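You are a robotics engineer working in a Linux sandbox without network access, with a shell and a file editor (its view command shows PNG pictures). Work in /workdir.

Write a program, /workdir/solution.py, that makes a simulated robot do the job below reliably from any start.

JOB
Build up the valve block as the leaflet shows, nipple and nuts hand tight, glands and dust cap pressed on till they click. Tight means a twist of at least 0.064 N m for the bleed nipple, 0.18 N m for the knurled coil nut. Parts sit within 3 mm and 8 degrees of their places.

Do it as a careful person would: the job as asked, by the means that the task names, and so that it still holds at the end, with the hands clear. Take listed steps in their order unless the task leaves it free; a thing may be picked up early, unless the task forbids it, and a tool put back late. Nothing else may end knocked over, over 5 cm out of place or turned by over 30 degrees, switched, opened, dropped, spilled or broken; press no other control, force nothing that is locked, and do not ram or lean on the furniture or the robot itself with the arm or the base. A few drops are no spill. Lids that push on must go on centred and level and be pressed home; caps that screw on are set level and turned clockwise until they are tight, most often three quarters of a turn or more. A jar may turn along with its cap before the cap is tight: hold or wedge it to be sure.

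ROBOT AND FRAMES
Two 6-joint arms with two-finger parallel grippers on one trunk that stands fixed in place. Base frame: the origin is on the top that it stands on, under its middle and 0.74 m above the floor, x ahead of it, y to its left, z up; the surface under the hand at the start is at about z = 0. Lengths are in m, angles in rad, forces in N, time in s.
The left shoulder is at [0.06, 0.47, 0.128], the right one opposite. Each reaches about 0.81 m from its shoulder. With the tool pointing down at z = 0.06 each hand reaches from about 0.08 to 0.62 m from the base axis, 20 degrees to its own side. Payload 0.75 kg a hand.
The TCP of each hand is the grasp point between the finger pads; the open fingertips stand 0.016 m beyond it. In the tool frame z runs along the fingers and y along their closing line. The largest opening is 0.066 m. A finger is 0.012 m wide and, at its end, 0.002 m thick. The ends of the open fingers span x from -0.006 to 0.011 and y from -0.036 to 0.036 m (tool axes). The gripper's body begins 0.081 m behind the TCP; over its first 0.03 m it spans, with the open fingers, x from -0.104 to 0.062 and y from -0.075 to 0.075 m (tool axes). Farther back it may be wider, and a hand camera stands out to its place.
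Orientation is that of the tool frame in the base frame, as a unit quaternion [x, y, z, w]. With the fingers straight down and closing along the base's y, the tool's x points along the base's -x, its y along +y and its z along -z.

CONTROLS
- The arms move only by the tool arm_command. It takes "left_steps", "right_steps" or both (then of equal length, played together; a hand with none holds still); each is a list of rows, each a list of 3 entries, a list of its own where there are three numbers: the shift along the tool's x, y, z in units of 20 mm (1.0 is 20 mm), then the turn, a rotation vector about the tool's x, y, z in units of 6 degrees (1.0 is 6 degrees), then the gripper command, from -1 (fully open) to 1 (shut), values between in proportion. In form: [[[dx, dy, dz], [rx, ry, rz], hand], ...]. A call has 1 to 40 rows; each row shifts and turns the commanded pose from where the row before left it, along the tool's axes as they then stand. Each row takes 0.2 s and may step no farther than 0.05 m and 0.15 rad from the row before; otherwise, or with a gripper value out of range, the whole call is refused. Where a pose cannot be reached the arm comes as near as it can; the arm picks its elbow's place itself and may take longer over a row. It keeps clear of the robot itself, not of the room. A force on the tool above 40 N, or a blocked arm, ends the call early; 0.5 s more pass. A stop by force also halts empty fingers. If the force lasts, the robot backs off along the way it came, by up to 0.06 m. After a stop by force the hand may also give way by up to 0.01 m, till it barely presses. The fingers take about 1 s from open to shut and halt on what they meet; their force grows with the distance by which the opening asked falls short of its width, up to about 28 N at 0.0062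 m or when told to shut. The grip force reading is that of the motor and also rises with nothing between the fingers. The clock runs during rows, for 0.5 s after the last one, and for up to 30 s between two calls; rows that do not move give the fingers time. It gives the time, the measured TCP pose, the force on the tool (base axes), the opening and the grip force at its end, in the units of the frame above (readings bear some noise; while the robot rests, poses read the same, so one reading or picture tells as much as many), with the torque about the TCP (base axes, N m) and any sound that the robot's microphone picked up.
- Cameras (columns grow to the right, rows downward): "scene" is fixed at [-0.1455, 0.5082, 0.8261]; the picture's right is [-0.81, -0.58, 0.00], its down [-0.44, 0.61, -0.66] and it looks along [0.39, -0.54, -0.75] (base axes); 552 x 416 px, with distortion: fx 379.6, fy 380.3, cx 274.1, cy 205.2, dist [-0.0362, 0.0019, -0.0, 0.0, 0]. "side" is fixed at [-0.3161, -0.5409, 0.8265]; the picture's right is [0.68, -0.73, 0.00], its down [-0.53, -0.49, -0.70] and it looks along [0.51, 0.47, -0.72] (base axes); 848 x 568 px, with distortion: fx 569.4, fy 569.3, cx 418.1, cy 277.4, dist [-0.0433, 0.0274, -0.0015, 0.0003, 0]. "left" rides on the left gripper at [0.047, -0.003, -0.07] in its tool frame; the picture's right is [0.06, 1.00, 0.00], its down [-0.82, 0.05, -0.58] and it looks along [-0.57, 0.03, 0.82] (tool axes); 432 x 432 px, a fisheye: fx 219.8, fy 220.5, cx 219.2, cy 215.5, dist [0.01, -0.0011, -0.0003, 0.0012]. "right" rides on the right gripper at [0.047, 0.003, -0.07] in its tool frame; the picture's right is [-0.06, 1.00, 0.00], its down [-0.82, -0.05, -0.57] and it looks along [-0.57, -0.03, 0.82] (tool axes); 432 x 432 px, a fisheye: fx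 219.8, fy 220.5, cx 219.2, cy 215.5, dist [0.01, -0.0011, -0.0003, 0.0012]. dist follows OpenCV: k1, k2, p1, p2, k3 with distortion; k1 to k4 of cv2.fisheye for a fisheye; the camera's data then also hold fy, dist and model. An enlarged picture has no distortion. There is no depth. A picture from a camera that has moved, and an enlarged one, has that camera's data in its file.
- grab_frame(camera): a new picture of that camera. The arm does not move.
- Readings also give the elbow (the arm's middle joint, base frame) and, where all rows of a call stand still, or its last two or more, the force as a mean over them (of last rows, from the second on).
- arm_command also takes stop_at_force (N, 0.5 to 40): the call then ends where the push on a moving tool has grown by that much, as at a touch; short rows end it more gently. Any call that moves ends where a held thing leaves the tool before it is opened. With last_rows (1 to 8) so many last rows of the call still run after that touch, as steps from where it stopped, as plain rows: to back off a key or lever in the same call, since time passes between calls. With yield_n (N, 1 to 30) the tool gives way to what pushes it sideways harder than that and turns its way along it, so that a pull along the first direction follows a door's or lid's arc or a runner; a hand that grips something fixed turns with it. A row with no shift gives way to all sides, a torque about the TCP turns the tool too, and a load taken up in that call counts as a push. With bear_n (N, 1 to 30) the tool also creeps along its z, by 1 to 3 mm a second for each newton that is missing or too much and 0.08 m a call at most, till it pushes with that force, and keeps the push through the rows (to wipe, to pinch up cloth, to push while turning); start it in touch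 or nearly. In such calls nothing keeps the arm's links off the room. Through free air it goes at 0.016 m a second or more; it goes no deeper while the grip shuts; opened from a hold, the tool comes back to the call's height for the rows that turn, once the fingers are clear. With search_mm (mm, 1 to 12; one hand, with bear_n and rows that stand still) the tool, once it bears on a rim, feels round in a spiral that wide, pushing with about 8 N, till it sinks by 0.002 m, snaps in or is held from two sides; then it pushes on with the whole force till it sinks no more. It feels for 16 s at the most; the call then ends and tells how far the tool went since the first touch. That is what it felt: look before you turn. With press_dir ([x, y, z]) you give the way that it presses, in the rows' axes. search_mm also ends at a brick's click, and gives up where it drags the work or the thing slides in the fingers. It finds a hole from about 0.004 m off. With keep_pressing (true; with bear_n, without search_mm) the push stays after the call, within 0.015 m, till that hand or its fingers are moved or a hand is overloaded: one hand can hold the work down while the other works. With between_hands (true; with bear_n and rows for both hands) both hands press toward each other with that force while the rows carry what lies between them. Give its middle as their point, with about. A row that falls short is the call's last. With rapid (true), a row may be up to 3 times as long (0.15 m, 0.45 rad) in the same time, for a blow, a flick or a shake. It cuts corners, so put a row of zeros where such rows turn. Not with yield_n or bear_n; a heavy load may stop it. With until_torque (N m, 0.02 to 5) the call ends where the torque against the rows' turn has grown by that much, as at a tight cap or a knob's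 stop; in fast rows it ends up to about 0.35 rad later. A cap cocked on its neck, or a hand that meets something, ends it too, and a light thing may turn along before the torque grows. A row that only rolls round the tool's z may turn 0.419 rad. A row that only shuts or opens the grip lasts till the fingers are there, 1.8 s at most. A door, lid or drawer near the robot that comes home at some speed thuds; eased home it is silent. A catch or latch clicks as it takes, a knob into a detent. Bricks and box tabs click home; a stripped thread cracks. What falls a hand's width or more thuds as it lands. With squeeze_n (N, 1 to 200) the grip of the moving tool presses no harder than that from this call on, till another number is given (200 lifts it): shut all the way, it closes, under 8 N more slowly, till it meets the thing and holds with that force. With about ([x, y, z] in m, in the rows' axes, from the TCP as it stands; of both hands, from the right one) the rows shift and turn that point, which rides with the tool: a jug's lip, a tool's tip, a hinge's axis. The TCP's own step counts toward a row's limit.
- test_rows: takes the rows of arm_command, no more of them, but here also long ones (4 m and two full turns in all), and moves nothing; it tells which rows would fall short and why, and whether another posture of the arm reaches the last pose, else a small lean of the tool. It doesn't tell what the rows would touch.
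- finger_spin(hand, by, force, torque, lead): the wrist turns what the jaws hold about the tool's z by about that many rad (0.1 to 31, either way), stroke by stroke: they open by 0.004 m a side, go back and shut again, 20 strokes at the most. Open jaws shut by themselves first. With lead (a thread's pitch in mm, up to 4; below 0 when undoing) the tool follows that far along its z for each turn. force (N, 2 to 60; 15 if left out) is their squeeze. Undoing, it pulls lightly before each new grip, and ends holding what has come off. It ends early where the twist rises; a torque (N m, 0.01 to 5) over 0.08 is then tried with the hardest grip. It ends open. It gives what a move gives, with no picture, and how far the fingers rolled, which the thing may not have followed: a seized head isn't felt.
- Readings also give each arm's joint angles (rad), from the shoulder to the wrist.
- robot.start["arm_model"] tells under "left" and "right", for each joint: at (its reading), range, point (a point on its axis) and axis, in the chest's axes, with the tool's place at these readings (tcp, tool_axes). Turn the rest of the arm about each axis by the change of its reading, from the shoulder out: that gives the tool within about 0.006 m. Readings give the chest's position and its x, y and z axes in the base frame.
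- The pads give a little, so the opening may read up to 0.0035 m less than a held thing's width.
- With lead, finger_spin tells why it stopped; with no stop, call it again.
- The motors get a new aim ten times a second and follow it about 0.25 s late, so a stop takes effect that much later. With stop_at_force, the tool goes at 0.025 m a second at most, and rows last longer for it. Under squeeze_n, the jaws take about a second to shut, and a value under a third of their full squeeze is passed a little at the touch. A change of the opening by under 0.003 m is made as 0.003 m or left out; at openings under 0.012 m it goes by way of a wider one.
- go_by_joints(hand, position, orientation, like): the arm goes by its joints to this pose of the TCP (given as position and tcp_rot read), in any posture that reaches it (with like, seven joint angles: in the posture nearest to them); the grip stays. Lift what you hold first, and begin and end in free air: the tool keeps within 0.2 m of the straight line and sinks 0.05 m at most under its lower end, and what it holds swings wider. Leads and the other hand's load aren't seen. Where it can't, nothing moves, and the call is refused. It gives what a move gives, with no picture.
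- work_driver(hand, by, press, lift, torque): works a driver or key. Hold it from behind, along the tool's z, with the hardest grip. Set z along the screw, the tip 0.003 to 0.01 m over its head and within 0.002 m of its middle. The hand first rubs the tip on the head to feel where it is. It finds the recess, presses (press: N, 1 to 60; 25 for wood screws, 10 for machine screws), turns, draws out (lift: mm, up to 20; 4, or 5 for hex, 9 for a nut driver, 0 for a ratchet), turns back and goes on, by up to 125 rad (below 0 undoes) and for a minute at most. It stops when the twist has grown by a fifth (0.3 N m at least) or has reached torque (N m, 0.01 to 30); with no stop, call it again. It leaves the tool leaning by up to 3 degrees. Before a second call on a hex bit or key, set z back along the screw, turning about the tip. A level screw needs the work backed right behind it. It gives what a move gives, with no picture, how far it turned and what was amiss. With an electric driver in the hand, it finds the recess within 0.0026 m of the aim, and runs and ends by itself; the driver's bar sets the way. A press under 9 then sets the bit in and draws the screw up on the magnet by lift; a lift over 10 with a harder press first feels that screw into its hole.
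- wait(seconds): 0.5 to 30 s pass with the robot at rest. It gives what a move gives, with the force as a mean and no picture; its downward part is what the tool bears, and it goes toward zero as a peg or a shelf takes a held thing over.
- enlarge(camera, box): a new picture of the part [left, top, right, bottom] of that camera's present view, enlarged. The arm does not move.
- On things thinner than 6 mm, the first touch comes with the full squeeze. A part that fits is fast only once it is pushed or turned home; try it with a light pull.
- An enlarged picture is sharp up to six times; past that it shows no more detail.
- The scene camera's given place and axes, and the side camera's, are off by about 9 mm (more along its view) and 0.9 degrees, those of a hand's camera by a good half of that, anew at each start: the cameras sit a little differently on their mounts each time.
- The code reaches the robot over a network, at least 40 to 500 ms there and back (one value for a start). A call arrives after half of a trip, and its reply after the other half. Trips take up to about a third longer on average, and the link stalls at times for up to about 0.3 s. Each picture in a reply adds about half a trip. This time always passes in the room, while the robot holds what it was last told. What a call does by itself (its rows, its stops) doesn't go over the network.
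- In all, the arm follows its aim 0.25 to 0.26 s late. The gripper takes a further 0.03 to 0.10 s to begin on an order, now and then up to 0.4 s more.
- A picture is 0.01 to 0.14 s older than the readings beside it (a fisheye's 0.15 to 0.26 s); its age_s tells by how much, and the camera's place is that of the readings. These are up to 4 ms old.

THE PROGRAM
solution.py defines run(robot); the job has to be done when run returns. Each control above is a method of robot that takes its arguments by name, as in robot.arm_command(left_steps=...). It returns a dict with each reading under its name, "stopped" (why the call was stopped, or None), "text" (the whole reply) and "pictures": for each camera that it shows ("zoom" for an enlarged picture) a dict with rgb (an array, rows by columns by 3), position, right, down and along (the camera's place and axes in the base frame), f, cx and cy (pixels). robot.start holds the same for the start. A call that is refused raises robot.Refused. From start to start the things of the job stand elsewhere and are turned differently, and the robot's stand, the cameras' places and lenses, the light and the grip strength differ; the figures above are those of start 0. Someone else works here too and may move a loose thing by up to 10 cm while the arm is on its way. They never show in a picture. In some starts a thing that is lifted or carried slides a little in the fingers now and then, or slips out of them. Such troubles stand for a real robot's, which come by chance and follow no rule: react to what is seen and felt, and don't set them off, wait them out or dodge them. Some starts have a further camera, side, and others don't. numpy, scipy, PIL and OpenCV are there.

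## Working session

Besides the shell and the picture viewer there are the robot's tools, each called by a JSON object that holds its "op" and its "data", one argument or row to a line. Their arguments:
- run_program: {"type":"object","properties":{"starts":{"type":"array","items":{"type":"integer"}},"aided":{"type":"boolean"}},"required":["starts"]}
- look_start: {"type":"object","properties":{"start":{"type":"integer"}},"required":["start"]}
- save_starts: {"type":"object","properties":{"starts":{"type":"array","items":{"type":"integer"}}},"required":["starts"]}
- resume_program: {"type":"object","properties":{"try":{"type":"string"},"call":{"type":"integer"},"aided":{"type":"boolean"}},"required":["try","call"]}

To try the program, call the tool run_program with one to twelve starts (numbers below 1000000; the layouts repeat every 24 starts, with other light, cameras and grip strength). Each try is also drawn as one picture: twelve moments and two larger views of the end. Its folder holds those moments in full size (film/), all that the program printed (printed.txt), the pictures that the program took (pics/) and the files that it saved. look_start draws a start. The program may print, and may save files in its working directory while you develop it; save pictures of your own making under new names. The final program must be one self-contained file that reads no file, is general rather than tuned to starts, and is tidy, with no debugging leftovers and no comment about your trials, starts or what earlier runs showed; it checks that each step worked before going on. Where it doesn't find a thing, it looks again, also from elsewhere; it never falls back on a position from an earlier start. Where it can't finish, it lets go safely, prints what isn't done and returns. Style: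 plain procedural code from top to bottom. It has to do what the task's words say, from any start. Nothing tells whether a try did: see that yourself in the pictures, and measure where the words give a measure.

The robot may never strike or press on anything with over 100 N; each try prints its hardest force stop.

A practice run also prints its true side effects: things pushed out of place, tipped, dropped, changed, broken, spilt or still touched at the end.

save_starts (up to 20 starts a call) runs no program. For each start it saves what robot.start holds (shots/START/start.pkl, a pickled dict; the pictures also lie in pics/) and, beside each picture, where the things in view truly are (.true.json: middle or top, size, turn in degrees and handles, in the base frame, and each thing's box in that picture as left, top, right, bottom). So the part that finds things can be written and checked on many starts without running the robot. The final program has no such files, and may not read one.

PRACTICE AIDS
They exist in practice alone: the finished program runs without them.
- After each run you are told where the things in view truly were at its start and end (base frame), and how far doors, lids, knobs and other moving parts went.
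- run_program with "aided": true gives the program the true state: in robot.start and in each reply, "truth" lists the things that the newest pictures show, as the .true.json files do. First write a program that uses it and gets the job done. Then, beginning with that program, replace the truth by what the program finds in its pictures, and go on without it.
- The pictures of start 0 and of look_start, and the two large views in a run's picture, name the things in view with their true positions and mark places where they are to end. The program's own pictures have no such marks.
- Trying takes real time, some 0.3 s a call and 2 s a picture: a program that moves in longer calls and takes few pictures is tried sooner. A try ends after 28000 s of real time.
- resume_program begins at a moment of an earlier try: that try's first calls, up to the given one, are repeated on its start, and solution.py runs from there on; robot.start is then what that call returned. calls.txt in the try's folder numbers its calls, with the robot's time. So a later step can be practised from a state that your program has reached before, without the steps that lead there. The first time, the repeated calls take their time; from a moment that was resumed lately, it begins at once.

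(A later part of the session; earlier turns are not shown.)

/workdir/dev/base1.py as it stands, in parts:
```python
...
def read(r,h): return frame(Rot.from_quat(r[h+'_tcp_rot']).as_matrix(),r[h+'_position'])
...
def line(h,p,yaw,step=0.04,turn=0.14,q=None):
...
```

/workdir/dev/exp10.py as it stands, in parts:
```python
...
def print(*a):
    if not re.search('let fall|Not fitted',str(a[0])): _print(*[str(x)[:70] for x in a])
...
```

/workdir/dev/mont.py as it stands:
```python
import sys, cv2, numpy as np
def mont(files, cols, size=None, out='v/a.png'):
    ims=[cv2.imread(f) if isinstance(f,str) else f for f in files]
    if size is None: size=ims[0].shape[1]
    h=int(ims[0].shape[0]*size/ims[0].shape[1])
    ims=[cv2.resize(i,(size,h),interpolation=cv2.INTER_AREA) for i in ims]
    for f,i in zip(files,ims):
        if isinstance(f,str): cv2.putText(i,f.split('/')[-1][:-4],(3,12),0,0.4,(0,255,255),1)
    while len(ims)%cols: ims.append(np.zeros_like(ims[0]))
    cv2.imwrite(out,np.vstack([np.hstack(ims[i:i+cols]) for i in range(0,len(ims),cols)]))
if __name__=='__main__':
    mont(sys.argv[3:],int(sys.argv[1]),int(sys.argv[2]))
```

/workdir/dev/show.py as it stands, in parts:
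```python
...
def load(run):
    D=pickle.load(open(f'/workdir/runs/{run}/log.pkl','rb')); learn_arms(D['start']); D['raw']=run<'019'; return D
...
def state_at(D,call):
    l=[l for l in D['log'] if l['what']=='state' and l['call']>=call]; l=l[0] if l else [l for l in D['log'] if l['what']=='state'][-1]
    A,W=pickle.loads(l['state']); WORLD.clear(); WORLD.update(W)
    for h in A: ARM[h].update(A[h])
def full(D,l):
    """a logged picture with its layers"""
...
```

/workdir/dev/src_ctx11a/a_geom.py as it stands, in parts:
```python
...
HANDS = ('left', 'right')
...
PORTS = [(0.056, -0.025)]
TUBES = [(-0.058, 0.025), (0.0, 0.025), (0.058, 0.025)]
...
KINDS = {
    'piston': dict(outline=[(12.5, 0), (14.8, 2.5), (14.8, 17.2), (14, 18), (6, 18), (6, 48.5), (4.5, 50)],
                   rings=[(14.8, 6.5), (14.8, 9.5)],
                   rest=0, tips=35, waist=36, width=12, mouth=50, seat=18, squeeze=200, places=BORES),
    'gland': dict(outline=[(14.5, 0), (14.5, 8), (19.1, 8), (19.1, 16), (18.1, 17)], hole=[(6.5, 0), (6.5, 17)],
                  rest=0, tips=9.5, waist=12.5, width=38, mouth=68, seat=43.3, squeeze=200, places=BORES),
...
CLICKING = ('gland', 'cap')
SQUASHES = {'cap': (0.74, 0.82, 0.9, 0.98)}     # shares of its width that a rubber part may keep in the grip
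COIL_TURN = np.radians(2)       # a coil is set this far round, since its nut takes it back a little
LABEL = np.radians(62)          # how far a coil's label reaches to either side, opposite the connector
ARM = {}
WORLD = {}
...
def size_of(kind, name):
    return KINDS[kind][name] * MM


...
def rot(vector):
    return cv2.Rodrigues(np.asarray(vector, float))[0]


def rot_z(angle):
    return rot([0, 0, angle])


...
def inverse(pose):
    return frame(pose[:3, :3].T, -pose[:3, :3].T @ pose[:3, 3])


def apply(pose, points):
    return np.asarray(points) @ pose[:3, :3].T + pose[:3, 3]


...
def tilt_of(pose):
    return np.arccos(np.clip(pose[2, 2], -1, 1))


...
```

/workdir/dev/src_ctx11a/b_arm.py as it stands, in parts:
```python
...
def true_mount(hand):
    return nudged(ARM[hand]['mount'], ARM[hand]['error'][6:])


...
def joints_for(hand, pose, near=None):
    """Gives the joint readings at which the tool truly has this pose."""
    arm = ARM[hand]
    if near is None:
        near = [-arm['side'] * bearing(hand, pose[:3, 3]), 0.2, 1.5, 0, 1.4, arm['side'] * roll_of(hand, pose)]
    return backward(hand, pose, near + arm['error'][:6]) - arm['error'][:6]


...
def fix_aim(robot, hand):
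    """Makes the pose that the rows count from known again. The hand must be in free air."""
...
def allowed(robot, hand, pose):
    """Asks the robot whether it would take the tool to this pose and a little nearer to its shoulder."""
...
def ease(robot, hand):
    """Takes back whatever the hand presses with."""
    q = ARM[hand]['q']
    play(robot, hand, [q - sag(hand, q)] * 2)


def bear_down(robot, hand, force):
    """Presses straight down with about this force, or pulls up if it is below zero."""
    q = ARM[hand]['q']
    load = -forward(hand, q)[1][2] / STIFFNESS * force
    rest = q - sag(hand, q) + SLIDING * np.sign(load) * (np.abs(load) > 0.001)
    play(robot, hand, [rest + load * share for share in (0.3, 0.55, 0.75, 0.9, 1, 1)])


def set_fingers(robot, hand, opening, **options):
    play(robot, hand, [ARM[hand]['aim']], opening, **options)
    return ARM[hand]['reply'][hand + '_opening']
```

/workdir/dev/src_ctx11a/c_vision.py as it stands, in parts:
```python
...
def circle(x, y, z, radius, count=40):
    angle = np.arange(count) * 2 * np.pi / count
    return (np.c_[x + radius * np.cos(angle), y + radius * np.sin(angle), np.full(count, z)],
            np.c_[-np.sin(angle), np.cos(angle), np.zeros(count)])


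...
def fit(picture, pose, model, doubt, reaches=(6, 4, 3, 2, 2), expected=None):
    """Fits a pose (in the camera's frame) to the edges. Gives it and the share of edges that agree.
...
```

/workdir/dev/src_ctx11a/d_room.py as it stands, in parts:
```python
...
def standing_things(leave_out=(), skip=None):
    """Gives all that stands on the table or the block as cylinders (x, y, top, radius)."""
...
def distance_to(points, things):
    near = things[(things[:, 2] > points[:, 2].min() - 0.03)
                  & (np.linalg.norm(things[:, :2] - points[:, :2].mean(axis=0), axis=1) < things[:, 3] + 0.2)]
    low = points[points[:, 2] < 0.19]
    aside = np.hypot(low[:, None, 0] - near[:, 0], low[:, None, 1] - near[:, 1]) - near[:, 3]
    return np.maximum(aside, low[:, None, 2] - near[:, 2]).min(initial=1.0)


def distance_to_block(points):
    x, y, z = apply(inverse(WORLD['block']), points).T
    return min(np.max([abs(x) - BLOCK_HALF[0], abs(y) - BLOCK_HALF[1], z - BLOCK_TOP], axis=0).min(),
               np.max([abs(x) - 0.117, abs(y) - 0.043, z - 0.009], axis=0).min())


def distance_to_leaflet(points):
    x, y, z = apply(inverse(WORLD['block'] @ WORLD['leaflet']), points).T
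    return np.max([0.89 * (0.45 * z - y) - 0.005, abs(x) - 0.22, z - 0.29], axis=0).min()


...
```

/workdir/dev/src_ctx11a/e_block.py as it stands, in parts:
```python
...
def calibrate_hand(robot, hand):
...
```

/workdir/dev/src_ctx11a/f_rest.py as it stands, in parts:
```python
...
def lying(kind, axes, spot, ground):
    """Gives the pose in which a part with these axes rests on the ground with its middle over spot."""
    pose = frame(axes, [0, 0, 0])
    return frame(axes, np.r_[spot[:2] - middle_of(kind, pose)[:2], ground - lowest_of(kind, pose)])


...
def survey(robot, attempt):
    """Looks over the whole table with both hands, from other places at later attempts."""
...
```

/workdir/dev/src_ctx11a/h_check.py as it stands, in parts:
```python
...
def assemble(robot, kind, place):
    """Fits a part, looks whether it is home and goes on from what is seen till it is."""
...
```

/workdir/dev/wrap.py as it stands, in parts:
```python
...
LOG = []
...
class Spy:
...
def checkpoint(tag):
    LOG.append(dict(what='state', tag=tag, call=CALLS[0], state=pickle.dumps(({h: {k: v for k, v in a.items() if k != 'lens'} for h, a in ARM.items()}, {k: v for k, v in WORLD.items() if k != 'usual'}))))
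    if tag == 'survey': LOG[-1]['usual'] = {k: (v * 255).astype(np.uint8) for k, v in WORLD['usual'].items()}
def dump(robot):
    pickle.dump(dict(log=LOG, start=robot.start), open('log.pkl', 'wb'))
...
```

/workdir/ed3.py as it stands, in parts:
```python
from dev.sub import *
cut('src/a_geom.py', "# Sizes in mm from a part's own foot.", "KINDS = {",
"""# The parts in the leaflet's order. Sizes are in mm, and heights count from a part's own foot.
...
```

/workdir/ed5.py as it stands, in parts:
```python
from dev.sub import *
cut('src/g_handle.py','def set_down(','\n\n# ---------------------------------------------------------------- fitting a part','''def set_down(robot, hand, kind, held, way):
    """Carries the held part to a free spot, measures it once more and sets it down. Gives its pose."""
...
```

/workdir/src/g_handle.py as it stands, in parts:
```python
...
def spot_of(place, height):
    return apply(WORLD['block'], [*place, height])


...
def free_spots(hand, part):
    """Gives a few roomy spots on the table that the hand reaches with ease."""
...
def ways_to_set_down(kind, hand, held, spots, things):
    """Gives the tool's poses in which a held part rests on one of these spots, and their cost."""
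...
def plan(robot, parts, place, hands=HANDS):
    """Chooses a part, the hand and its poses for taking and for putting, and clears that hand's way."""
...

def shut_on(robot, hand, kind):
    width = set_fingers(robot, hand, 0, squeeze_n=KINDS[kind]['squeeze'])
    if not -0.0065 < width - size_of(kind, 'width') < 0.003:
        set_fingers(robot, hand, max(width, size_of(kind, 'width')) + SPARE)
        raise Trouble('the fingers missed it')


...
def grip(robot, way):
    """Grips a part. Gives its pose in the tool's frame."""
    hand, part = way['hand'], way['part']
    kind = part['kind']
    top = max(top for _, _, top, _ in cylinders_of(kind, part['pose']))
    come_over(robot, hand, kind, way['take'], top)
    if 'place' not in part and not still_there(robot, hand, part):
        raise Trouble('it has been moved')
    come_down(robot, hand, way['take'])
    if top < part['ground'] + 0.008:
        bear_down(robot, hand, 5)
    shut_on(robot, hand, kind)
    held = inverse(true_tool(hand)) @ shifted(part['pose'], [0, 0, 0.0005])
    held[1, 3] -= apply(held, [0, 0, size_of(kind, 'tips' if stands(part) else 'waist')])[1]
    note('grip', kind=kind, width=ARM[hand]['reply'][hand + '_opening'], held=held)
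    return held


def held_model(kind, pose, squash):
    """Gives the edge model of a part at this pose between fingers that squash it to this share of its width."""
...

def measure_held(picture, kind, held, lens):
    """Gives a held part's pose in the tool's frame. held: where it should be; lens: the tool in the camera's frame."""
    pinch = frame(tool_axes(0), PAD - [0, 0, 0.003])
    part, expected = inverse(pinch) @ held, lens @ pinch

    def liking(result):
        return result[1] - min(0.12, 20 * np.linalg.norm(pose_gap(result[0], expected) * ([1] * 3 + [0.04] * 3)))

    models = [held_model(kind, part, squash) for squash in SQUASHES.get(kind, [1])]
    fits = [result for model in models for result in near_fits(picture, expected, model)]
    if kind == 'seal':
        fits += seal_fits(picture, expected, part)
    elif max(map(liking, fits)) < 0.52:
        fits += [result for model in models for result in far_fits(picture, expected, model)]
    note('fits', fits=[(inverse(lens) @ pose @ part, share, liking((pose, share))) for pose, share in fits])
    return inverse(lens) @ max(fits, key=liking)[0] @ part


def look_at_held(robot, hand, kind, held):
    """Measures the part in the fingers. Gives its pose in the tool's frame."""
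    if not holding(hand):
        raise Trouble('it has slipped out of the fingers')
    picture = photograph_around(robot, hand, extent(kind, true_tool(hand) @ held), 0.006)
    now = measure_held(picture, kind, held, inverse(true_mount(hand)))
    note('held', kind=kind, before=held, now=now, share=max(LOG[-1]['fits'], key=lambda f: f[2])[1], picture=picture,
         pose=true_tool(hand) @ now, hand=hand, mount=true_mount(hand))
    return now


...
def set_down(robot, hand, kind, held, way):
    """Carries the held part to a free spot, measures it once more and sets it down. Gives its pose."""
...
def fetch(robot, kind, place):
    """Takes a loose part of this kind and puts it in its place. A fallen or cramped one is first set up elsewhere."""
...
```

```bash
cd /workdir && python3 - <<'EOF'
from dev.sub import *
sub('src/a_geom.py',"SQUASHES = {'cap': (0.74, 0.82, 0.9, 0.98)}     # shares of its width that a rubber part may keep in the grip\n","RUBBER = ('cap', 'seal')\n")
sub('src/g_handle.py',
'''def shut_on(robot, hand, kind):
    width = set_fingers(robot, hand, 0, squeeze_n=KINDS[kind]['squeeze'])
    if not -0.0065 < width - size_of(kind, 'width') < 0.003:''',
'''def shut_on(robot, hand, kind, give=0.0065):
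    """Shuts the fingers on a part. give: how much less than its width the opening may read."""
    width = set_fingers(robot, hand, 0, squeeze_n=KINDS[kind]['squeeze'])
    if not -give < width - size_of(kind, 'width') < 0.003:''',
'''        bear_down(robot, hand, 5)
    shut_on(robot, hand, kind)
''','''        bear_down(robot, hand, 5)
        ease(robot, hand)
    shut_on(robot, hand, kind, 0.016 if kind == 'seal' and part.get('fell') else 0.0065)
''',
'''def measure_held(picture, kind, held, lens):''','''def measure_held(picture, kind, held, lens, opening):''',
'''    models = [held_model(kind, part, squash) for squash in SQUASHES.get(kind, [1])]
''','''    lost = max(0, 1 - (opening + 0.0012) / size_of(kind, 'width')) * (kind in RUBBER)
    models = [held_model(kind, part, squash) for squash in np.linspace(1, 1 - lost, 1 + int(lost / 0.07))]
''',
"""    if kind == 'seal':
        fits += seal_fits""","""    if kind == 'seal' and len(models) == 1:
        fits += seal_fits""",
"measure_held(picture, kind, held, inverse(true_mount(hand)))","measure_held(picture, kind, held, inverse(true_mount(hand)), ARM[hand]['reply'][hand + '_opening'])")
EOF
cat > dev/exp12.py <<'EOF'
T=dict(n={},on=False)
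_unrest=unrest
def unrest(kind,tilt): return 100 if T['on'] and tilt<.75 else _unrest(kind,tilt)
_put_in=put_in
def put_in(robot,way,place,held):
    kind=way['part']['kind']; n=T['n'][kind,place]=T['n'].get((kind,place),0)+1
    if n<=(2 if kind=='nipple' else 1):
        T['on']=kind in('nipple','cap'); hand=way['hand']
        W=[w for w in ways_to_set_down(kind,hand,held,free_spots(hand,None),standing_things())[:30]]
        T['on']=False
        w=next(w for w in W[len(T['n'])+n*3:] if allowed(robot,hand,w['put']))
        WORLD['parts'].append(dict(kind=kind,pose=set_down(robot,hand,kind,held,w),ground=0.0,fell=True))
        return fetch(robot,kind,place)
    return _put_in(robot,way,place,held)
def build_up(robot):
    for hand in HANDS: fix_aim(robot,hand)
    for hand in HANDS: calibrate_hand(robot,hand)
    WORLD['lost']=WORLD['block'][:3,3]; survey(robot,0); checkpoint('survey')
    for kind,place in [('nipple',PORTS[0]),('plunger',TUBES[0]),('seal',TUBES[0]),('plunger',TUBES[2]),('seal',TUBES[2])]:
        try: assemble(robot,kind,place)
        except Trouble as e: print(e); WORLD['parts']=[p for p in WORLD['parts'] if not p.get('fell')]; WORLD['fitted'].append((kind,(9,9)))
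_home=is_home
def is_home(kind,seen,slack): return kind=='nipple' or _home(kind,seen,slack)
ATTEMPTS=3
_run=run
def run(robot):
    robot=Spy(robot)
    try: _run(robot)
    except Exception: print(traceback.format_exc()[-500:])
    finally: dump(robot)
    for l in LOG:
        if l['what']=='fatal' and 'Trouble:' not in l['text']: print(l['text'][-500:])
EOF
./mk.sh exp12
```

```text
(no output)
```

{"op": "run_program", "data": {
  "starts": [149,150],
  "aided": true
}}

```text
start 149: the program ran to its end; ended at 1066 s after 475 calls; force stops 0; side effects: none; picture: runs/028_start149/film.png
truly, at the start (base frame, m): piston middle [0.238, -0.115, 0.025], turned 111.0 degrees; piston middle [0.314, -0.226, 0.025], turned 105.0 degrees; valve plunger middle [0.003, -0.244, 0.035], turned 82.0 degrees; coil seal middle [-0.059, 0.158, 0.033], turned 78.0 degrees; solenoid coil middle [0.2, 0.005, 0.02], turned 95.0 degrees; valve plunger middle [0.008, -0.204, 0.035], turned 82.0 degrees; coil seal middle [-0.047, 0.212, 0.033], turned 78.0 degrees; solenoid coil middle [0.098, 0.189, 0.02], turned 72.0 degrees; valve plunger middle [0.014, -0.165, 0.035], turned 82.0 degrees; coil seal middle [-0.035, 0.267, 0.033], turned 78.0 degrees; solenoid coil middle [0.191, 0.291, 0.02], turned 74.0 degrees; piston gland middle [0.136, -0.232, 0.009], turned 74.0 degrees; piston gland middle [0.205, -0.216, 0.009], turned 88.0 degrees; bleed nipple middle [0.019, -0.125, 0.037], turned 82.0 degrees; dust cap middle [0.121, -0.331, 0.008], turned 71.0 degrees; knurled coil nut middle [0.205, 0.179, 0.011], turned 95.0 degrees
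truly, at the end (base frame, m): piston middle [0.238, -0.115, 0.025], turned 111.0 degrees; piston middle [0.314, -0.226, 0.025], turned 105.0 degrees; valve plunger middle [0.1, 0.023, 0.089], turned -12.0 degrees; coil seal middle [-0.059, 0.158, 0.033], turned 78.0 degrees; solenoid coil middle [0.2, 0.005, 0.02], turned 95.0 degrees; valve plunger middle [0.009, -0.204, 0.035], turned 82.0 degrees; coil seal middle [0.1, 0.023, 0.053], turned -93.0 degrees; solenoid coil middle [0.098, 0.189, 0.02], turned 72.0 degrees; valve plunger middle [0.1, -0.093, 0.089], turned -59.0 degrees; coil seal middle [0.1, -0.093, 0.053], turned 166.0 degrees; solenoid coil middle [0.191, 0.291, 0.02], turned 74.0 degrees; piston gland middle [0.136, -0.232, 0.009], turned 74.0 degrees; piston gland middle [0.205, -0.216, 0.009], turned 88.0 degrees; bleed nipple middle [0.15, 0.021, 0.063], turned -74.0 degrees; dust cap middle [0.121, -0.331, 0.008], turned 71.0 degrees; knurled coil nut middle [0.205, 0.179, 0.011], turned 95.0 degrees
Not fitted: piston, piston, gland, gland, cap, plunger, seal, coil, coil, coil, nut, nut, nut.

start 150: the program ran to its end; ended at 941 s after 469 calls; force stops 0; side effects: none; picture: runs/028_start150/film.png
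truly, at the start (base frame, m): piston middle [-0.002, 0.152, 0.025], turned -97.0 degrees; piston middle [0.065, 0.208, 0.025], turned -110.0 degrees; valve plunger middle [0.325, 0.195, 0.035], turned -89.0 degrees; coil seal middle [0.335, -0.148, 0.033], turned -99.0 degrees; solenoid coil middle [0.116, -0.145, 0.02], turned -126.0 degrees; valve plunger middle [0.326, 0.155, 0.035], turned -89.0 degrees; coil seal middle [0.327, -0.204, 0.033], turned -99.0 degrees; solenoid coil middle [0.204, -0.202, 0.02], turned -99.0 degrees; valve plunger middle [0.326, 0.115, 0.035], turned -89.0 degrees; coil seal middle [0.319, -0.259, 0.033], turned -99.0 degrees; solenoid coil middle [0.196, -0.28, 0.02], turned -89.0 degrees; piston gland middle [0.24, 0.137, 0.009], turned -56.0 degrees; piston gland middle [0.15, 0.163, 0.009], turned -60.0 degrees; bleed nipple middle [0.327, 0.075, 0.037], turned -89.0 degrees; dust cap middle [-0.003, 0.295, 0.008], turned -86.0 degrees; knurled coil nut middle [0.06, -0.06, 0.011], turned -75.0 degrees
truly, at the end (base frame, m): piston middle [-0.002, 0.152, 0.025], turned -97.0 degrees; piston middle [0.065, 0.208, 0.025], turned -110.0 degrees; valve plunger middle [0.2, -0.073, 0.089], turned -9.0 degrees; coil seal middle [0.2, 0.043, 0.053], turned -105.0 degrees; solenoid coil middle [0.116, -0.145, 0.02], turned -126.0 degrees; valve plunger middle [0.326, 0.156, 0.035], turned -89.0 degrees; coil seal middle [0.326, -0.205, 0.033], turned -99.0 degrees; solenoid coil middle [0.204, -0.202, 0.02], turned -99.0 degrees; valve plunger middle [0.2, 0.043, 0.089], turned -94.0 degrees; coil seal middle [0.2, -0.073, 0.053], turned 0.0 degrees; solenoid coil middle [0.196, -0.28, 0.02], turned -89.0 degrees; piston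 gland middle [0.24, 0.137, 0.009], turned -56.0 degrees; piston gland middle [0.15, 0.163, 0.009], turned -60.0 degrees; bleed nipple middle [0.15, -0.071, 0.063], turned 166.0 degrees; dust cap middle [-0.003, 0.295, 0.008], turned -86.0 degrees; knurled coil nut middle [0.06, -0.06, 0.011], turned -75.0 degrees
Not fitted: piston, piston, gland, gland, cap, plunger, seal, coil, coil, coil, nut, nut, nut.
```

```bash
cd /workdir; for r in 028_start149 028_start150; do python3 dev/rec.py $r nipple plunger seal | cut -c1-130 | grep -v -e there -e cand -e truth -e FOUND | awk '!(/ plan / && last==$4$5$7){print} {last=(/ plan /)?$4$5$7:""}' | cut -d' ' -f1-16; done | head -150
```

```text
72 plan nipple right fit cost 1.4 lean 0.00 take [  27. -124.  
75 look nipple [  25. -127.   21.] [  24. -125.  
77 plan nipple right fit cost 0.9 lean 0.00 take [  26. -123.  
81 grip 13.0
85 held 0.54 [ 0.1 -0.   4.3] [ 0.7 -1.3  0.7]
99 rest nipple [ 274. -311.    7.] tilt 90 c 0.69 e 0.45
101 plan nipple right move cost 7.0 lean 0.86 take [ 269. -308.   17.]
109 grip 15.0
112 held 0.60 [1.7 0.1 3.3] [-0.2 -0.8 -0. ]
126 rest nipple [ 212. -397.   16.] tilt 0 c 0.65 e 0.76 T
128 plan nipple right fit cost 0.6 lean 0.00 take [ 214. -395.   28.]
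131 look nipple [ 212. -397.    0.] [ 212. -397.   
133 plan nipple right fit cost 0.6 lean 0.00 take [ 215. -397.   28.]
137 grip 13.0
141 held 0.55 [ 0.4 -0.1  0. ] [-0.6 -0.4  0.5]
153 rest nipple [ 272. -389.    7.] tilt 90 c 0.64 e 0.48
155 plan nipple right move cost 6.8 lean 0.70 take [ 268. -382.   14.]
161 grip 15.0
164 held 0.62 [ 1.7 -0.1  2.4] [ 0.2 -0.8 -0.2]
178 rest nipple [ 274. -313.   16.] tilt 0 c 0.67 e 0.74 T
180 plan nipple right fit cost 0.6 lean 0.00 take [ 276. -312.   28.]
183 look nipple [ 274. -313.    0.] [ 273. -314.   
185 plan nipple right fit cost 0.6 lean 0.00 take [ 276. -312.   28.]
192 grip 13.0
195 held 0.64 [0.5 0.2 0. ] [ 0.1 -0.1 -0.4]
214 seen nipple share 0.82 colour 1.00 match 1.11 z 47.3 yaw 16
214 --- nipple
216 plan plunger right fit cost 0.0 lean 0.00 take [  20. -162.  
219 look plunger [  20. -165.   12.] [  20. -165.  
221 plan plunger right fit cost 0.0 lean 0.00 take [  20. -162.  
225 grip 8.8
229 held 0.70 [0.  0.8 0.1] [-0.5  0.1  0. ]
242 rest plunger [ 276. -399.    5.] tilt 90 c 0.73 e 0.68
244 plan plunger right fit cost 0.2 lean 0.60 take [ 266. -382.   18.]
251 grip 8.8
254 held 0.71 [ 1.8 -0.3  2.8] [-0.7 -0.5  0.4]
269 seen plunger share 0.82 colour 1.00 match 1.44 z 67.2 yaw 0
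269 --- plunger
272 plan seal left fit cost 1.5 lean 0.12 take [-36. 259.  46.]
275 look seal [-35. 264.  30.] [-35. 263.  32.] 0.81
277 plan seal left fit cost 1.0 lean 0.12 take [-35. 258.  46.]
282 grip 26.2
286 held 0.44 [ 0.4 -0.4  2.1] [ 2.5 -2.7 -0.4]
300 rest seal [267. 187.   2.] tilt 0 c 0.71 e 0.90 T [([265,
302 plan seal left fit cost 1.1 lean 0.12 take [271. 190.  16.]
305 look seal [267. 187.   0.] [267. 187.  -0.] 0.90
307 plan seal left fit cost 1.1 lean 0.12 take [271. 191.  16.]
313 grip 14.0
316 held 0.72 [-0.2 -0.4  0.1] [-0.9 -0.3 -1. ]
340 seen seal share 0.48 colour 0.73 match 0.94 z 49.9 yaw -0
340 --- seal
343 plan plunger right fit cost 0.6 lean 0.00 take [  10. -242.  
346 look plunger [  10. -245.   12.] [   9. -244. 
348 plan plunger right fit cost 0.1 lean 0.00 take [   9. -241. 
354 grip 8.8
358 held 0.70 [-0.1  0.9  0.2] [-0.5  0.3  0. ]
372 rest plunger [ 276. -399.    5.] tilt 90 c 0.74 e 0.60
374 plan plunger right fit cost 0.2 lean 0.60 take [ 267. -382.   18.]
381 grip 8.8
384 held 0.65 [ 1.6 -0.2  2.7] [-0.5 -0.4  0.3]
403 seen plunger share 0.82 colour 1.00 match 1.33 z 67.0 yaw 0
403 --- plunger
406 plan seal left fit cost 1.1 lean 0.00 take [-47. 207.  46.]
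409 look seal [-46. 210.  30.] [-46. 209.  32.] 0.82
411 plan seal left fit cost 0.6 lean 0.00 take [-48. 206.  46.]
417 grip 26.2
421 held 0.51 [ 0.1 -0.5  2.4] [ 0.8 -1.7 -0. ]
434 rest seal [ 87. 287.   2.] tilt 0 c 0.63 e 0.84 T
436 plan seal left fit cost 0.6 lean 0.00 take [ 86. 284.  16.]
439 look seal [ 87. 287.   0.] [ 88. 286.   1.] 0.85
441 plan seal left fit cost 0.6 lean 0.00 take [ 86. 284.  16.]
447 grip 14.0
450 held 0.61 [-0.2 -0.9  0.6] [-0.   0.1 -0.9]
474 seen seal share 0.50 colour 0.72 match 0.91 z 50.4 yaw -0
474 --- seal
71 plan nipple left fit cost 0.8 lean 0.00 take [331.  76.  48.]
74 look nipple [330.  79.  21.] [328.  78.  22.] 0.65
76 plan nipple left fit cost 0.8 lean 0.00 take [327.  75.  48.]
80 grip 13.0
84 held 0.57 [-0.3 -0.4  0.2] [-0.8  0.6  0.1]
98 rest nipple [213. 226.   7.] tilt 90 c 0.72 e 0.49 T [([212,
100 plan nipple left move cost 6.8 lean 0.70 take [205. 231.  14.]
107 grip 14.9
111 held 0.61 [-0.4  0.2  0.4] [ 0.5 -0.6 -0.2]
125 rest nipple [255. 286.  16.] tilt 0 c 0.68 e 0.72 T [([253, 284,
127 plan nipple left fit cost 0.6 lean 0.00 take [255. 283.  28.]
130 look nipple [255. 286.   0.] [255. 286.   1.] 0.75
132 plan nipple left fit cost 0.6 lean 0.00 take [255. 283.  28.]
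138 grip 13.0
142 held 0.58 [ 0.1 -0.5  1.9] [-1.4  0.1  0.1]
158 rest nipple [212. 231.   7.] tilt 90 c 0.72 e 0.48 T [([211,
160 plan nipple left move cost 6.8 lean 0.70 take [212. 240.  14.]
166 grip 14.9
170 held 0.62 [-0.2  0.2 -0.3] [ 0.2 -0.2  0. ]
182 rest nipple [258. 285.  16.] tilt 0 c 0.68 e 0.74 T [([256, 283,
184 plan nipple left fit cost 0.6 lean 0.00 take [258. 282.  28.]
187 look nipple [258. 285.   0.] [258. 285.   1.] 0.72
189 plan nipple left fit cost 0.6 lean 0.00 take [258. 282.  28.]
195 grip 13.0
198 held 0.60 [ 0.2 -0.9  0.5] [-0.5 -0.3 -0.1]
217 seen nipple share 0.67 colour 1.00 match 1.11 z 47.1 yaw 15
217 --- nipple
219 plan plunger left fit cost 0.1 lean 0.00 take [328. 116.  62.]
222 look plunger [328. 119.  12.] [328. 117.  11.] 0.88
224 plan plunger left fit cost 0.1 lean 0.00 take [328. 114.  62.]
230 grip 8.7
234 held 0.65 [ 0.3 -0.1 -0.3] [ 0.2 -0.3 -0. ]
246 rest plunger [225. 222.   5.] tilt 90 c 0.82 e 0.69 T [([224,
248 plan plunger left fit cost 0.2 lean 0.60 take [227. 241.  18.]
255 grip 8.7
258 held 0.65 [-0.3 -0.3 -0.3] [-0.3  0.6  0.2]
275 seen plunger share 0.79 colour 1.00 match 1.52 z 65.4 yaw -0
275 --- plunger
278 plan seal right fit cost 0.7 lean 0.00 take [ 337. -146.   46.]
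281 look seal [ 336. -148.   30.] [ 336. -148.   30.] 0.68
283 plan seal right fit cost 0.2 lean 0.00 take [ 337. -145.   46.]
287 grip 26.4
291 held 0.57 [-0.2  0.  -0.1] [-4.4 -4.5  0.1]
304 rest seal [ 254. -356.    2.] tilt 0 c 0.61 e 0.84
306 plan seal right fit cost 0.2 lean 0.00 take [ 257. -356.   16.]
309 look seal [ 254. -356.    0.] [ 254. -356.   
311 plan seal right fit cost 0.2 lean 0.00 take [ 257. -356.   16.]
317 grip 14.6
320 held 0.59 [ 0.4 -0.1  0.6] [0.5 0.  0.5]
341 seen seal share 0.55 colour 0.70 match 0.91 z 51.6 yaw 0
341 --- seal
344 plan plunger left fit cost 1.0 lean 0.12 take [328. 198.  63.]
347 look plunger [327. 199.  12.] [327. 198.  13.] 0.86
349 plan plunger left fit cost 0.5 lean 0.12 take [327. 197.  63.]
353 grip 9.0
357 held 0.52 [0.3 0.2 0.2] [ 0.3 -0.3 -0.3]
370 rest plunger [260. 352.   5.] tilt 90 c 0.74 e 0.68 T [([259,
372 plan plunger left fit cost 0.5 lean 0.70 take [243. 342.  17.]
380 grip 9.0
384 held 0.63 [0.6 0.  1.2] [ 0.2  0.6 -0.1]
404 seen plunger share 0.79 colour 1.00 match 1.42 z 65.9 yaw 0
404 --- plunger
407 plan seal right fit cost 1.0 lean 0.00 take [ 320. -263.   46.]
410 look seal [ 319. -260.   30.] [ 320. -260.   30.] 0.82
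412 plan seal right fit cost 0.5 lean 0.00 take [ 321. -262.   46.]
416 grip 26.7
420 held 0.53 [ 0.1  1.2 -0.7] [0.7 0.4 0. ]
436 rest seal [ 315. -375.    2.] tilt 0 c 0.63 e 0.80
438 plan seal right fit cost 0.5 lean 0.00 take [ 318. -375.   16.]
441 look seal [ 315. -375.    0.] [ 315. -375.   
443 plan seal right fit cost 0.5 lean 0.00 take [ 318. -375.   16.]
449 grip 14.6
452 held 0.69 [0.3 0.3 0.1] [ 0.4  0.8 -1.3]
468 seen seal share 0.48 colour 0.70 match 0.89 z 51.0 yaw 0
468 --- seal
```

```bash
cd /workdir && cp -r src dev/src_ctx11b && cat > t87.py <<'EOF'
"""Monte Carlo of the planner on fallen parts: moves needed until a fit."""
import sys; sys.path.insert(0,'dev')
from show import *
import show as S, time
S.allowed=lambda robot,hand,pose: (lambda q: not (q[4]<0.35 or (q<ARM[hand]['limits'][:,0]+0.08).any() or (q>ARM[hand]['limits'][:,1]-0.08).any()))(joints_for(hand,pose))
def mw(robot,hand): WORLD['busy']=hand
S.make_way=mw
rng=np.random.default_rng(int(sys.argv[1])); kinds=sys.argv[3:]
runs=['022_start120','022_start121','022_start124','022_start126','022_start130','022_start131','022_start132','022_start133','025_start171','026_start149','026_start147']
for it in range(int(sys.argv[2])):
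    run=runs[rng.integers(len(runs))]; D=load(run); kind=kinds[it%len(kinds)]
    st=[l for l in D['log'] if l['what']=='state' and l['tag'] in list(KINDS)+['survey']]
    idx=[i for i,l in enumerate(st) if l['tag']==kind]
    if not idx: continue
    k=rng.integers(len(idx)); state_at(D,st[idx[k]-1]['call']); place=KINDS[kind]['places'][k]
    own=[p for p in WORLD['parts'] if p['kind']==kind]
    if not own: continue
    src=own[rng.integers(len(own))]; WORLD['parts']=[p for p in WORLD['parts'] if p is not src]
    things=standing_things()
    for _ in range(300):
        a=rng.uniform(); spot=src['pose'][:3,3]*(1-a)+spot_of(place,0)*a+rng.normal(0,.04,3); spot[2]=.005
        if min(distance_to(spot[None],things),distance_to_block(spot[None]),distance_to_leaflet(spot[None]+[0,0,.02]))>.025: break
    else: continue
    tilt={'piston':105,'seal':0,'gland':180,'nut':rng.choice([90,180]),'cap':rng.choice([90,180]),'coil':rng.choice([90,180])}.get(kind,90)
    part=dict(kind=kind,pose=lying(kind,rot_z(rng.uniform(0,6.28))@rot([0,np.radians(tilt),0])@rot_z(rng.uniform(0,6.28)*(kind=='coil' and tilt==180)+np.pi*(kind=='coil' and tilt==90)*rng.integers(2)),spot,0),ground=0.0,fell=True)
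    out=[]; t=time.time()
    for n in range(6):
        WORLD['parts'].append(part)
        try: way=plan(None,[part],place)
        except Trouble as e: out.append('REACH'); break
        WORLD['parts'].pop()
        out.append('%s%s%.0f'%(way['hand'][0],'m' if 'spot' in way else 'F',way['cost']))
        if 'spot' not in way: break
        pose=way['put']@way['held']; tl=tilt_of(pose); hinge=np.cross([0,0,1],pose[:3,2]); hinge/=np.linalg.norm(hinge)+1e-9
        to=0 if tl<.45 and kind!='plunger' else np.pi if tl>2.7 else np.radians(105 if kind=='piston' else 60 if kind=='gland' and tl<1.6 else 90)
        part=dict(kind=kind,pose=lying(kind,rot(hinge*(to-tl))@pose[:3,:3],way['spot'],0),ground=0.0,fell=True)
    else: out.append('LOOP')
    print(run[-3:],kind,k,tilt,(spot[:2]*1000).round(),' '.join(out),'%.0fs'%(time.time()-t),flush=True)
EOF
(timeout 500 python3 t87.py 1 60 plunger nipple plunger > /tmp/a1.txt 2>&1 &) ; timeout 500 python3 t87.py 2 60 plunger cap seal nut coil piston gland > /tmp/a2.txt 2>&1; sleep 5; cat /tmp/a1.txt /tmp/a2.txt | awk '{print}' | cut -c1-100 | sort -k2,2 | head -130
```

```text
121 cap 0 90 [40. 72.] lm15 lm7 lF0 3s
131 cap 0 90 [185. 253.] lm7 lF0 2s
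131 cap 0 90 [187. 203.] lm13 lm13 lm13 lm13 lm13 lm13 LOOP 9s
133 cap 0 180 [106. 176.] lm16 lm7 lF0 5s
147 cap 0 180 [ 278. -115.] rm16 rm7 rF0 5s
149 cap 0 180 [ 174. -349.] rm16 rm7 rF0 3s
149 cap 0 180 [ 202. -155.] rm16 rm7 rF0 5s
171 cap 0 180 [ 206. -105.] rm16 rm7 rF0 4s
171 cap 0 180 [ 283. -237.] rm16 rm7 rF0 4s
124 coil 0 180 [  72. -194.] rm15 rm6 rF0 4s
124 coil 0 180 [ 214. -272.] rm15 rm6 rF1 3s
124 coil 1 180 [ 130. -164.] rm15 rm6 rF1 3s
132 coil 0 90 [208.  75.] lm14 lF1 2s
132 coil 2 180 [103. 196.] lm14 lm7 lF1 5s
147 coil 1 90 [306.  43.] lm8 lF1 2s
147 coil 2 90 [178. 233.] lm7 lF1 2s
171 coil 0 90 [230.  32.] lm11 lF2 2s
120 gland 0 180 [101. 109.] lm15 lm6 lF1 5s
121 gland 0 180 [138. 169.] lm15 lm6 lF1 5s
126 gland 1 180 [191. 153.] lm15 lm6 lF1 5s
126 gland 1 180 [209. 231.] lm15 lm6 lF1 4s
130 gland 1 180 [ 91. -28.] lm25 lm15 lm6 lF1 8s
132 gland 1 180 [ 129. -147.] rm15 rm6 rF1 4s
132 gland 1 180 [ 195. -105.] rm15 rm6 rF1 4s
171 gland 0 180 [ 119. -185.] rm15 rm6 rF0 4s
120 nipple 0 90 [  61. -101.] lm14 lm7 lF1 4s
120 nipple 0 90 [215. 146.] lm16 lF1 2s
121 nipple 0 90 [264.  51.] rm8 rF1 2s
124 nipple 0 90 [253. -11.] lm25 lm7 lF1 3s
126 nipple 0 90 [258.  52.] lm17 lF1 2s
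130 nipple 0 90 [319.  54.] lm15 lm7 lF1 4s
131 nipple 0 90 [ 260. -101.] lm16 lF1 3s
131 nipple 0 90 [261.   8.] lm14 lm7 lF1 3s
131 nipple 0 90 [276.  -3.] lm15 lm13 lm13 lm13 lm13 lm13 LOOP 9s
131 nipple 0 90 [374.  43.] lm15 lm13 lm13 lm13 lm13 lm13 LOOP 8s
132 nipple 0 90 [  28. -112.] rm20 rm14 rm7 rF1 3s
132 nipple 0 90 [ 24. -97.] rm15 rm7 rF1 3s
132 nipple 0 90 [ 45. -95.] rm22 rm7 rF1 3s
133 nipple 0 90 [279.  40.] lm15 lm7 lF1 3s
147 nipple 0 90 [  49. -104.] rm17 rm7 rF1 3s
147 nipple 0 90 [ -0. -81.] rm20 rm7 rF1 2s
147 nipple 0 90 [214. -18.] rm7 rF1 3s
149 nipple 0 90 [ 47. -68.] rm26 rm14 rm7 rF1 3s
149 nipple 0 90 [ 48. -59.] rm26 rm14 rm7 rF1 4s
171 nipple 0 90 [  46. -104.] rm21 rm13 rm7 rF1 3s
120 nut 2 180 [   5. -307.] rm15 rm7 rF1 4s
121 nut 0 90 [ 161. -191.] rm9 rF1 2s
121 nut 2 180 [ 127. -293.] rm15 rm7 rF1 3s
130 nut 0 90 [  55. -154.] rm7 rF0 2s
131 nut 2 180 [ 177. -237.] rm15 rm7 rF1 4s
131 nut 2 90 [ 155. -276.] rm7 rF1 1s
171 nut 0 90 [117. 111.] lm14 lm7 lF1 3s
120 piston 1 105 [ 85. 180.] rm10 rF0 2s
121 piston 0 105 [ 89. 107.] lm9 lF0 2s
124 piston 0 105 [102.   9.] lm30 lm8 lF0 2s
131 piston 0 105 [140. 139.] lm8 lF0 2s
131 piston 0 105 [172. 174.] lm9 lF0 2s
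147 piston 0 105 [209. -75.] lm9 lF1 2s
149 piston 1 105 [ 286. -194.] rm8 rF0 2s
171 piston 1 105 [209. -24.] rm18 rm14 rm8 rF0 5s
120 plunger 0 90 [260.  95.] lF9 2s
120 plunger 0 90 [264.  97.] lm14 lF0 1s
120 plunger 0 90 [291. 149.] lm14 lm14 lF0 3s
120 plunger 1 90 [263. 111.] lm14 lm14 lF0 3s
120 plunger 2 90 [342. 227.] lF0 0s
121 plunger 0 90 [203. 130.] lF1 0s
121 plunger 0 90 [293.   0.] rF12 2s
121 plunger 1 90 [190. 226.] lF1 0s
121 plunger 1 90 [209. 149.] rF11 2s
121 plunger 1 90 [251.  74.] rF12 2s
121 plunger 2 90 [293.  11.] lm14 lm14 lm14 lm14 lm14 lm14 LOOP 7s
124 plunger 0 90 [232. 264.] lF1 0s
124 plunger 1 90 [257. -13.] lm16 lF0 2s
124 plunger 1 90 [272.  -4.] lm15 lF0 2s
126 plunger 0 90 [263. 122.] lF19 2s
126 plunger 1 90 [261.  35.] rF1 0s
126 plunger 1 90 [266.  72.] lm19 lm14 lm14 lm14 lm14 lm14 LOOP 7s
126 plunger 1 90 [268.  36.] rF13 2s
130 plunger 0 90 [134. 156.] lF6 0s
130 plunger 0 90 [249.  99.] lF1 0s
130 plunger 0 90 [253.  66.] lm19 lF0 1s
130 plunger 0 90 [289.  66.] lF1 0s
131 plunger 0 90 [265.  92.] lF19 1s
131 plunger 0 90 [277.  21.] lF8 1s
131 plunger 1 90 [246. 163.] lF9 1s
131 plunger 1 90 [250. 115.] lF3 0s
131 plunger 1 90 [252.  98.] lm14 lm14 lm14 lm14 lm14 lm14 LOOP 8s
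131 plunger 1 90 [257. 118.] lm14 lm14 lm14 lm14 lm14 lm14 LOOP 8s
131 plunger 1 90 [264. 224.] lF1 0s
131 plunger 2 90 [271.  14.] lm23 lF0 2s
132 plunger 1 90 [  41. -132.] rF1 0s
132 plunger 1 90 [  67. -175.] rF0 0s
132 plunger 1 90 [  83. -152.] rF12 2s
132 plunger 2 90 [  65. -206.] rF1 0s
133 plunger 0 90 [250. 136.] lm14 lm14 lm14 lm14 lm14 lm14 LOOP 8s
133 plunger 1 90 [266.  -6.] lF9 1s
133 plunger 1 90 [266.  50.] rF1 0s
133 plunger 2 90 [265. -93.] rF9 2s
133 plunger 2 90 [271.  41.] lm20 lF0 2s
133 plunger 2 90 [310.  31.] lm14 lF0 2s
147 plunger 0 90 [  86. -189.] rm20 rm14 rF1 2s
147 plunger 1 90 [ 37. -71.] rm28 rF0 1s
147 plunger 2 90 [ 27. -71.] rm24 rF0 1s
147 plunger 2 90 [ 46. -74.] rm29 rm14 rF1 2s
149 plunger 0 90 [ 116. -222.] rF8 1s
149 plunger 1 90 [ 112. -193.] rF8 1s
149 plunger 2 90 [  76. -225.] rm18 rF0 2s
149 plunger 2 90 [ 52. -53.] rm33 rF0 1s
171 plunger 0 90 [ 113. -237.] rm14 rm14 rF1 2s
121 seal 0 0 [ 262. -140.] rF1 0s
121 seal 2 0 [ 238. -210.] rF4 0s
130 seal 1 0 [ 320. -171.] rF2 0s
130 seal 2 0 [ 306. -218.] rF1 0s
131 seal 1 0 [ 264. -112.] rF1 0s
132 seal 0 0 [-38. 143.] lF2 0s
147 seal 2 0 [ 77. 120.] lF1 0s
149 seal 0 0 [-46.  64.] lF5 0s
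149 seal 1 0 [ 33. 118.] lF1 0s
```

```bash
cd /workdir && cat dev/slips.py; cat > t88.py <<'EOF'
import pickle,glob,collections
C=collections.Counter(); N=collections.Counter()
for f in sorted(glob.glob('runs/0*/log.pkl')):
    run=f.split('/')[1]
    if run[:3] not in ('013','015','021','022','025','026','023'): continue
    L=pickle.load(open(f,'rb'))['log']; kind=None; t0=None; ev=[]
    for l in L:
        if l['what']=='call': clock=l['out'].get('clock') or clock if 'clock' in l['out'] else clock
        if l['what']=='grip': kind=l['kind']; t0=clock; N[kind]+=1
        if l['what']=='call' and 'left the tool' in (l['out'].get('stopped') or '') and t0 and clock-t0<12:
            ev.append('%s@%.1f'%(kind,clock-t0)); C[kind]+=1; t0=None
    if ev: print(run,ev)
print(C,N)
EOF
python3 t88.py
```

```text
import glob,pickle,sys,numpy as np,os
np.set_printoptions(precision=0,suppress=True)
for d in sorted(glob.glob('/workdir/runs/*')):
    r=d.split('/')[-1]
    if r<'013' or not os.path.exists(d+'/log.pkl') or (len(sys.argv)>1 and not r.startswith(tuple(sys.argv[1:]))): continue
    try: L=pickle.load(open(d+'/log.pkl','rb'))['log']
    except Exception as e: continue
    g=None;n=0;clock=0
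    for i,l in enumerate(L):
        if l['what']=='call' and 'clock' in l['out']: clock=l['out']['clock']
        if l['what']=='grip': g=(l.get('kind'),clock); n+=1
        if l['what']=='call' and 'left the tool' in str(l['out'].get('stopped')):
            o=l['out']; h=[k for k in l['args'] if k.endswith('steps')]; h=h[0][:-6] if h else l['args'].get('hand')
            print(r,'call',l['call'],'grip#',n,g and g[0],'t %.0f'%clock,'dt %.1f'%(clock-g[1] if g else -1),np.array(o[h+'_position'])*1000)
013_start3 ['nut@4.8']
015_start3 ['seal@10.1']
015_start6 ['coil@2.5']
021_start51 ['gland@3.9']
021_start57 ['gland@2.6']
021_start59 ['coil@2.7']
023_start145 ['coil@2.7']
025_start171 ['gland@2.7', 'coil@2.6', 'coil@3.6', 'coil@6.6']
026_start150 ['nipple@2.6']
Counter({'coil': 6, 'gland': 3, 'nut': 1, 'seal': 1, 'nipple': 1}) Counter({'coil': 168, 'gland': 119, 'seal': 117, 'piston': 112, 'nut': 107, 'plunger': 104, 'nipple': 80, 'cap': 37})
```

```bash
cd /workdir && cat > t89.py <<'EOF'
import sys; sys.path.insert(0,'dev')
from show import *
from mont import mont
ims=[]
for run,tag in (('022_start131','gland'),('022_start126','cap'),('022_start133','cap'),('026_start149','gland')):
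    D=load(run); st=[l for l in D['log'] if l['what']=='state' and l['tag']==tag][-1]; state_at(D,st['call'])
    im=np.full((1000,700,3),255,np.uint8); P=lambda p:(int(p[0]*1000+200),int(500-p[1]*1000))
    for x,y,top,r in standing_things(): cv2.circle(im,P((x,y)),int(r*1000),(0,0,0),1)
    cv2.polylines(im,[np.array([P(apply(WORLD['block'],[a*.117,b*.05,0])) for a,b in ((1,1),(1,-1),(-1,-1),(-1,1))])],True,(255,0,0),2)
    cv2.line(im,*[P(apply(WORLD['block']@WORLD['leaflet'],[a*.21,0,0])) for a in (1,-1)],(0,128,0),3)
    for hand in HANDS:
        for s in free_spots(hand,None): cv2.circle(im,P(s),8,(0,0,255),-1)
    cv2.putText(im,run,(5,25),0,.8,(0,0,0),2); ims.append(im)
cv2.imwrite('v/a.png',cv2.resize(np.hstack(ims),None,fx=.6,fy=.6,interpolation=cv2.INTER_AREA))
EOF
python3 t89.py
```

```text
(no output)
```

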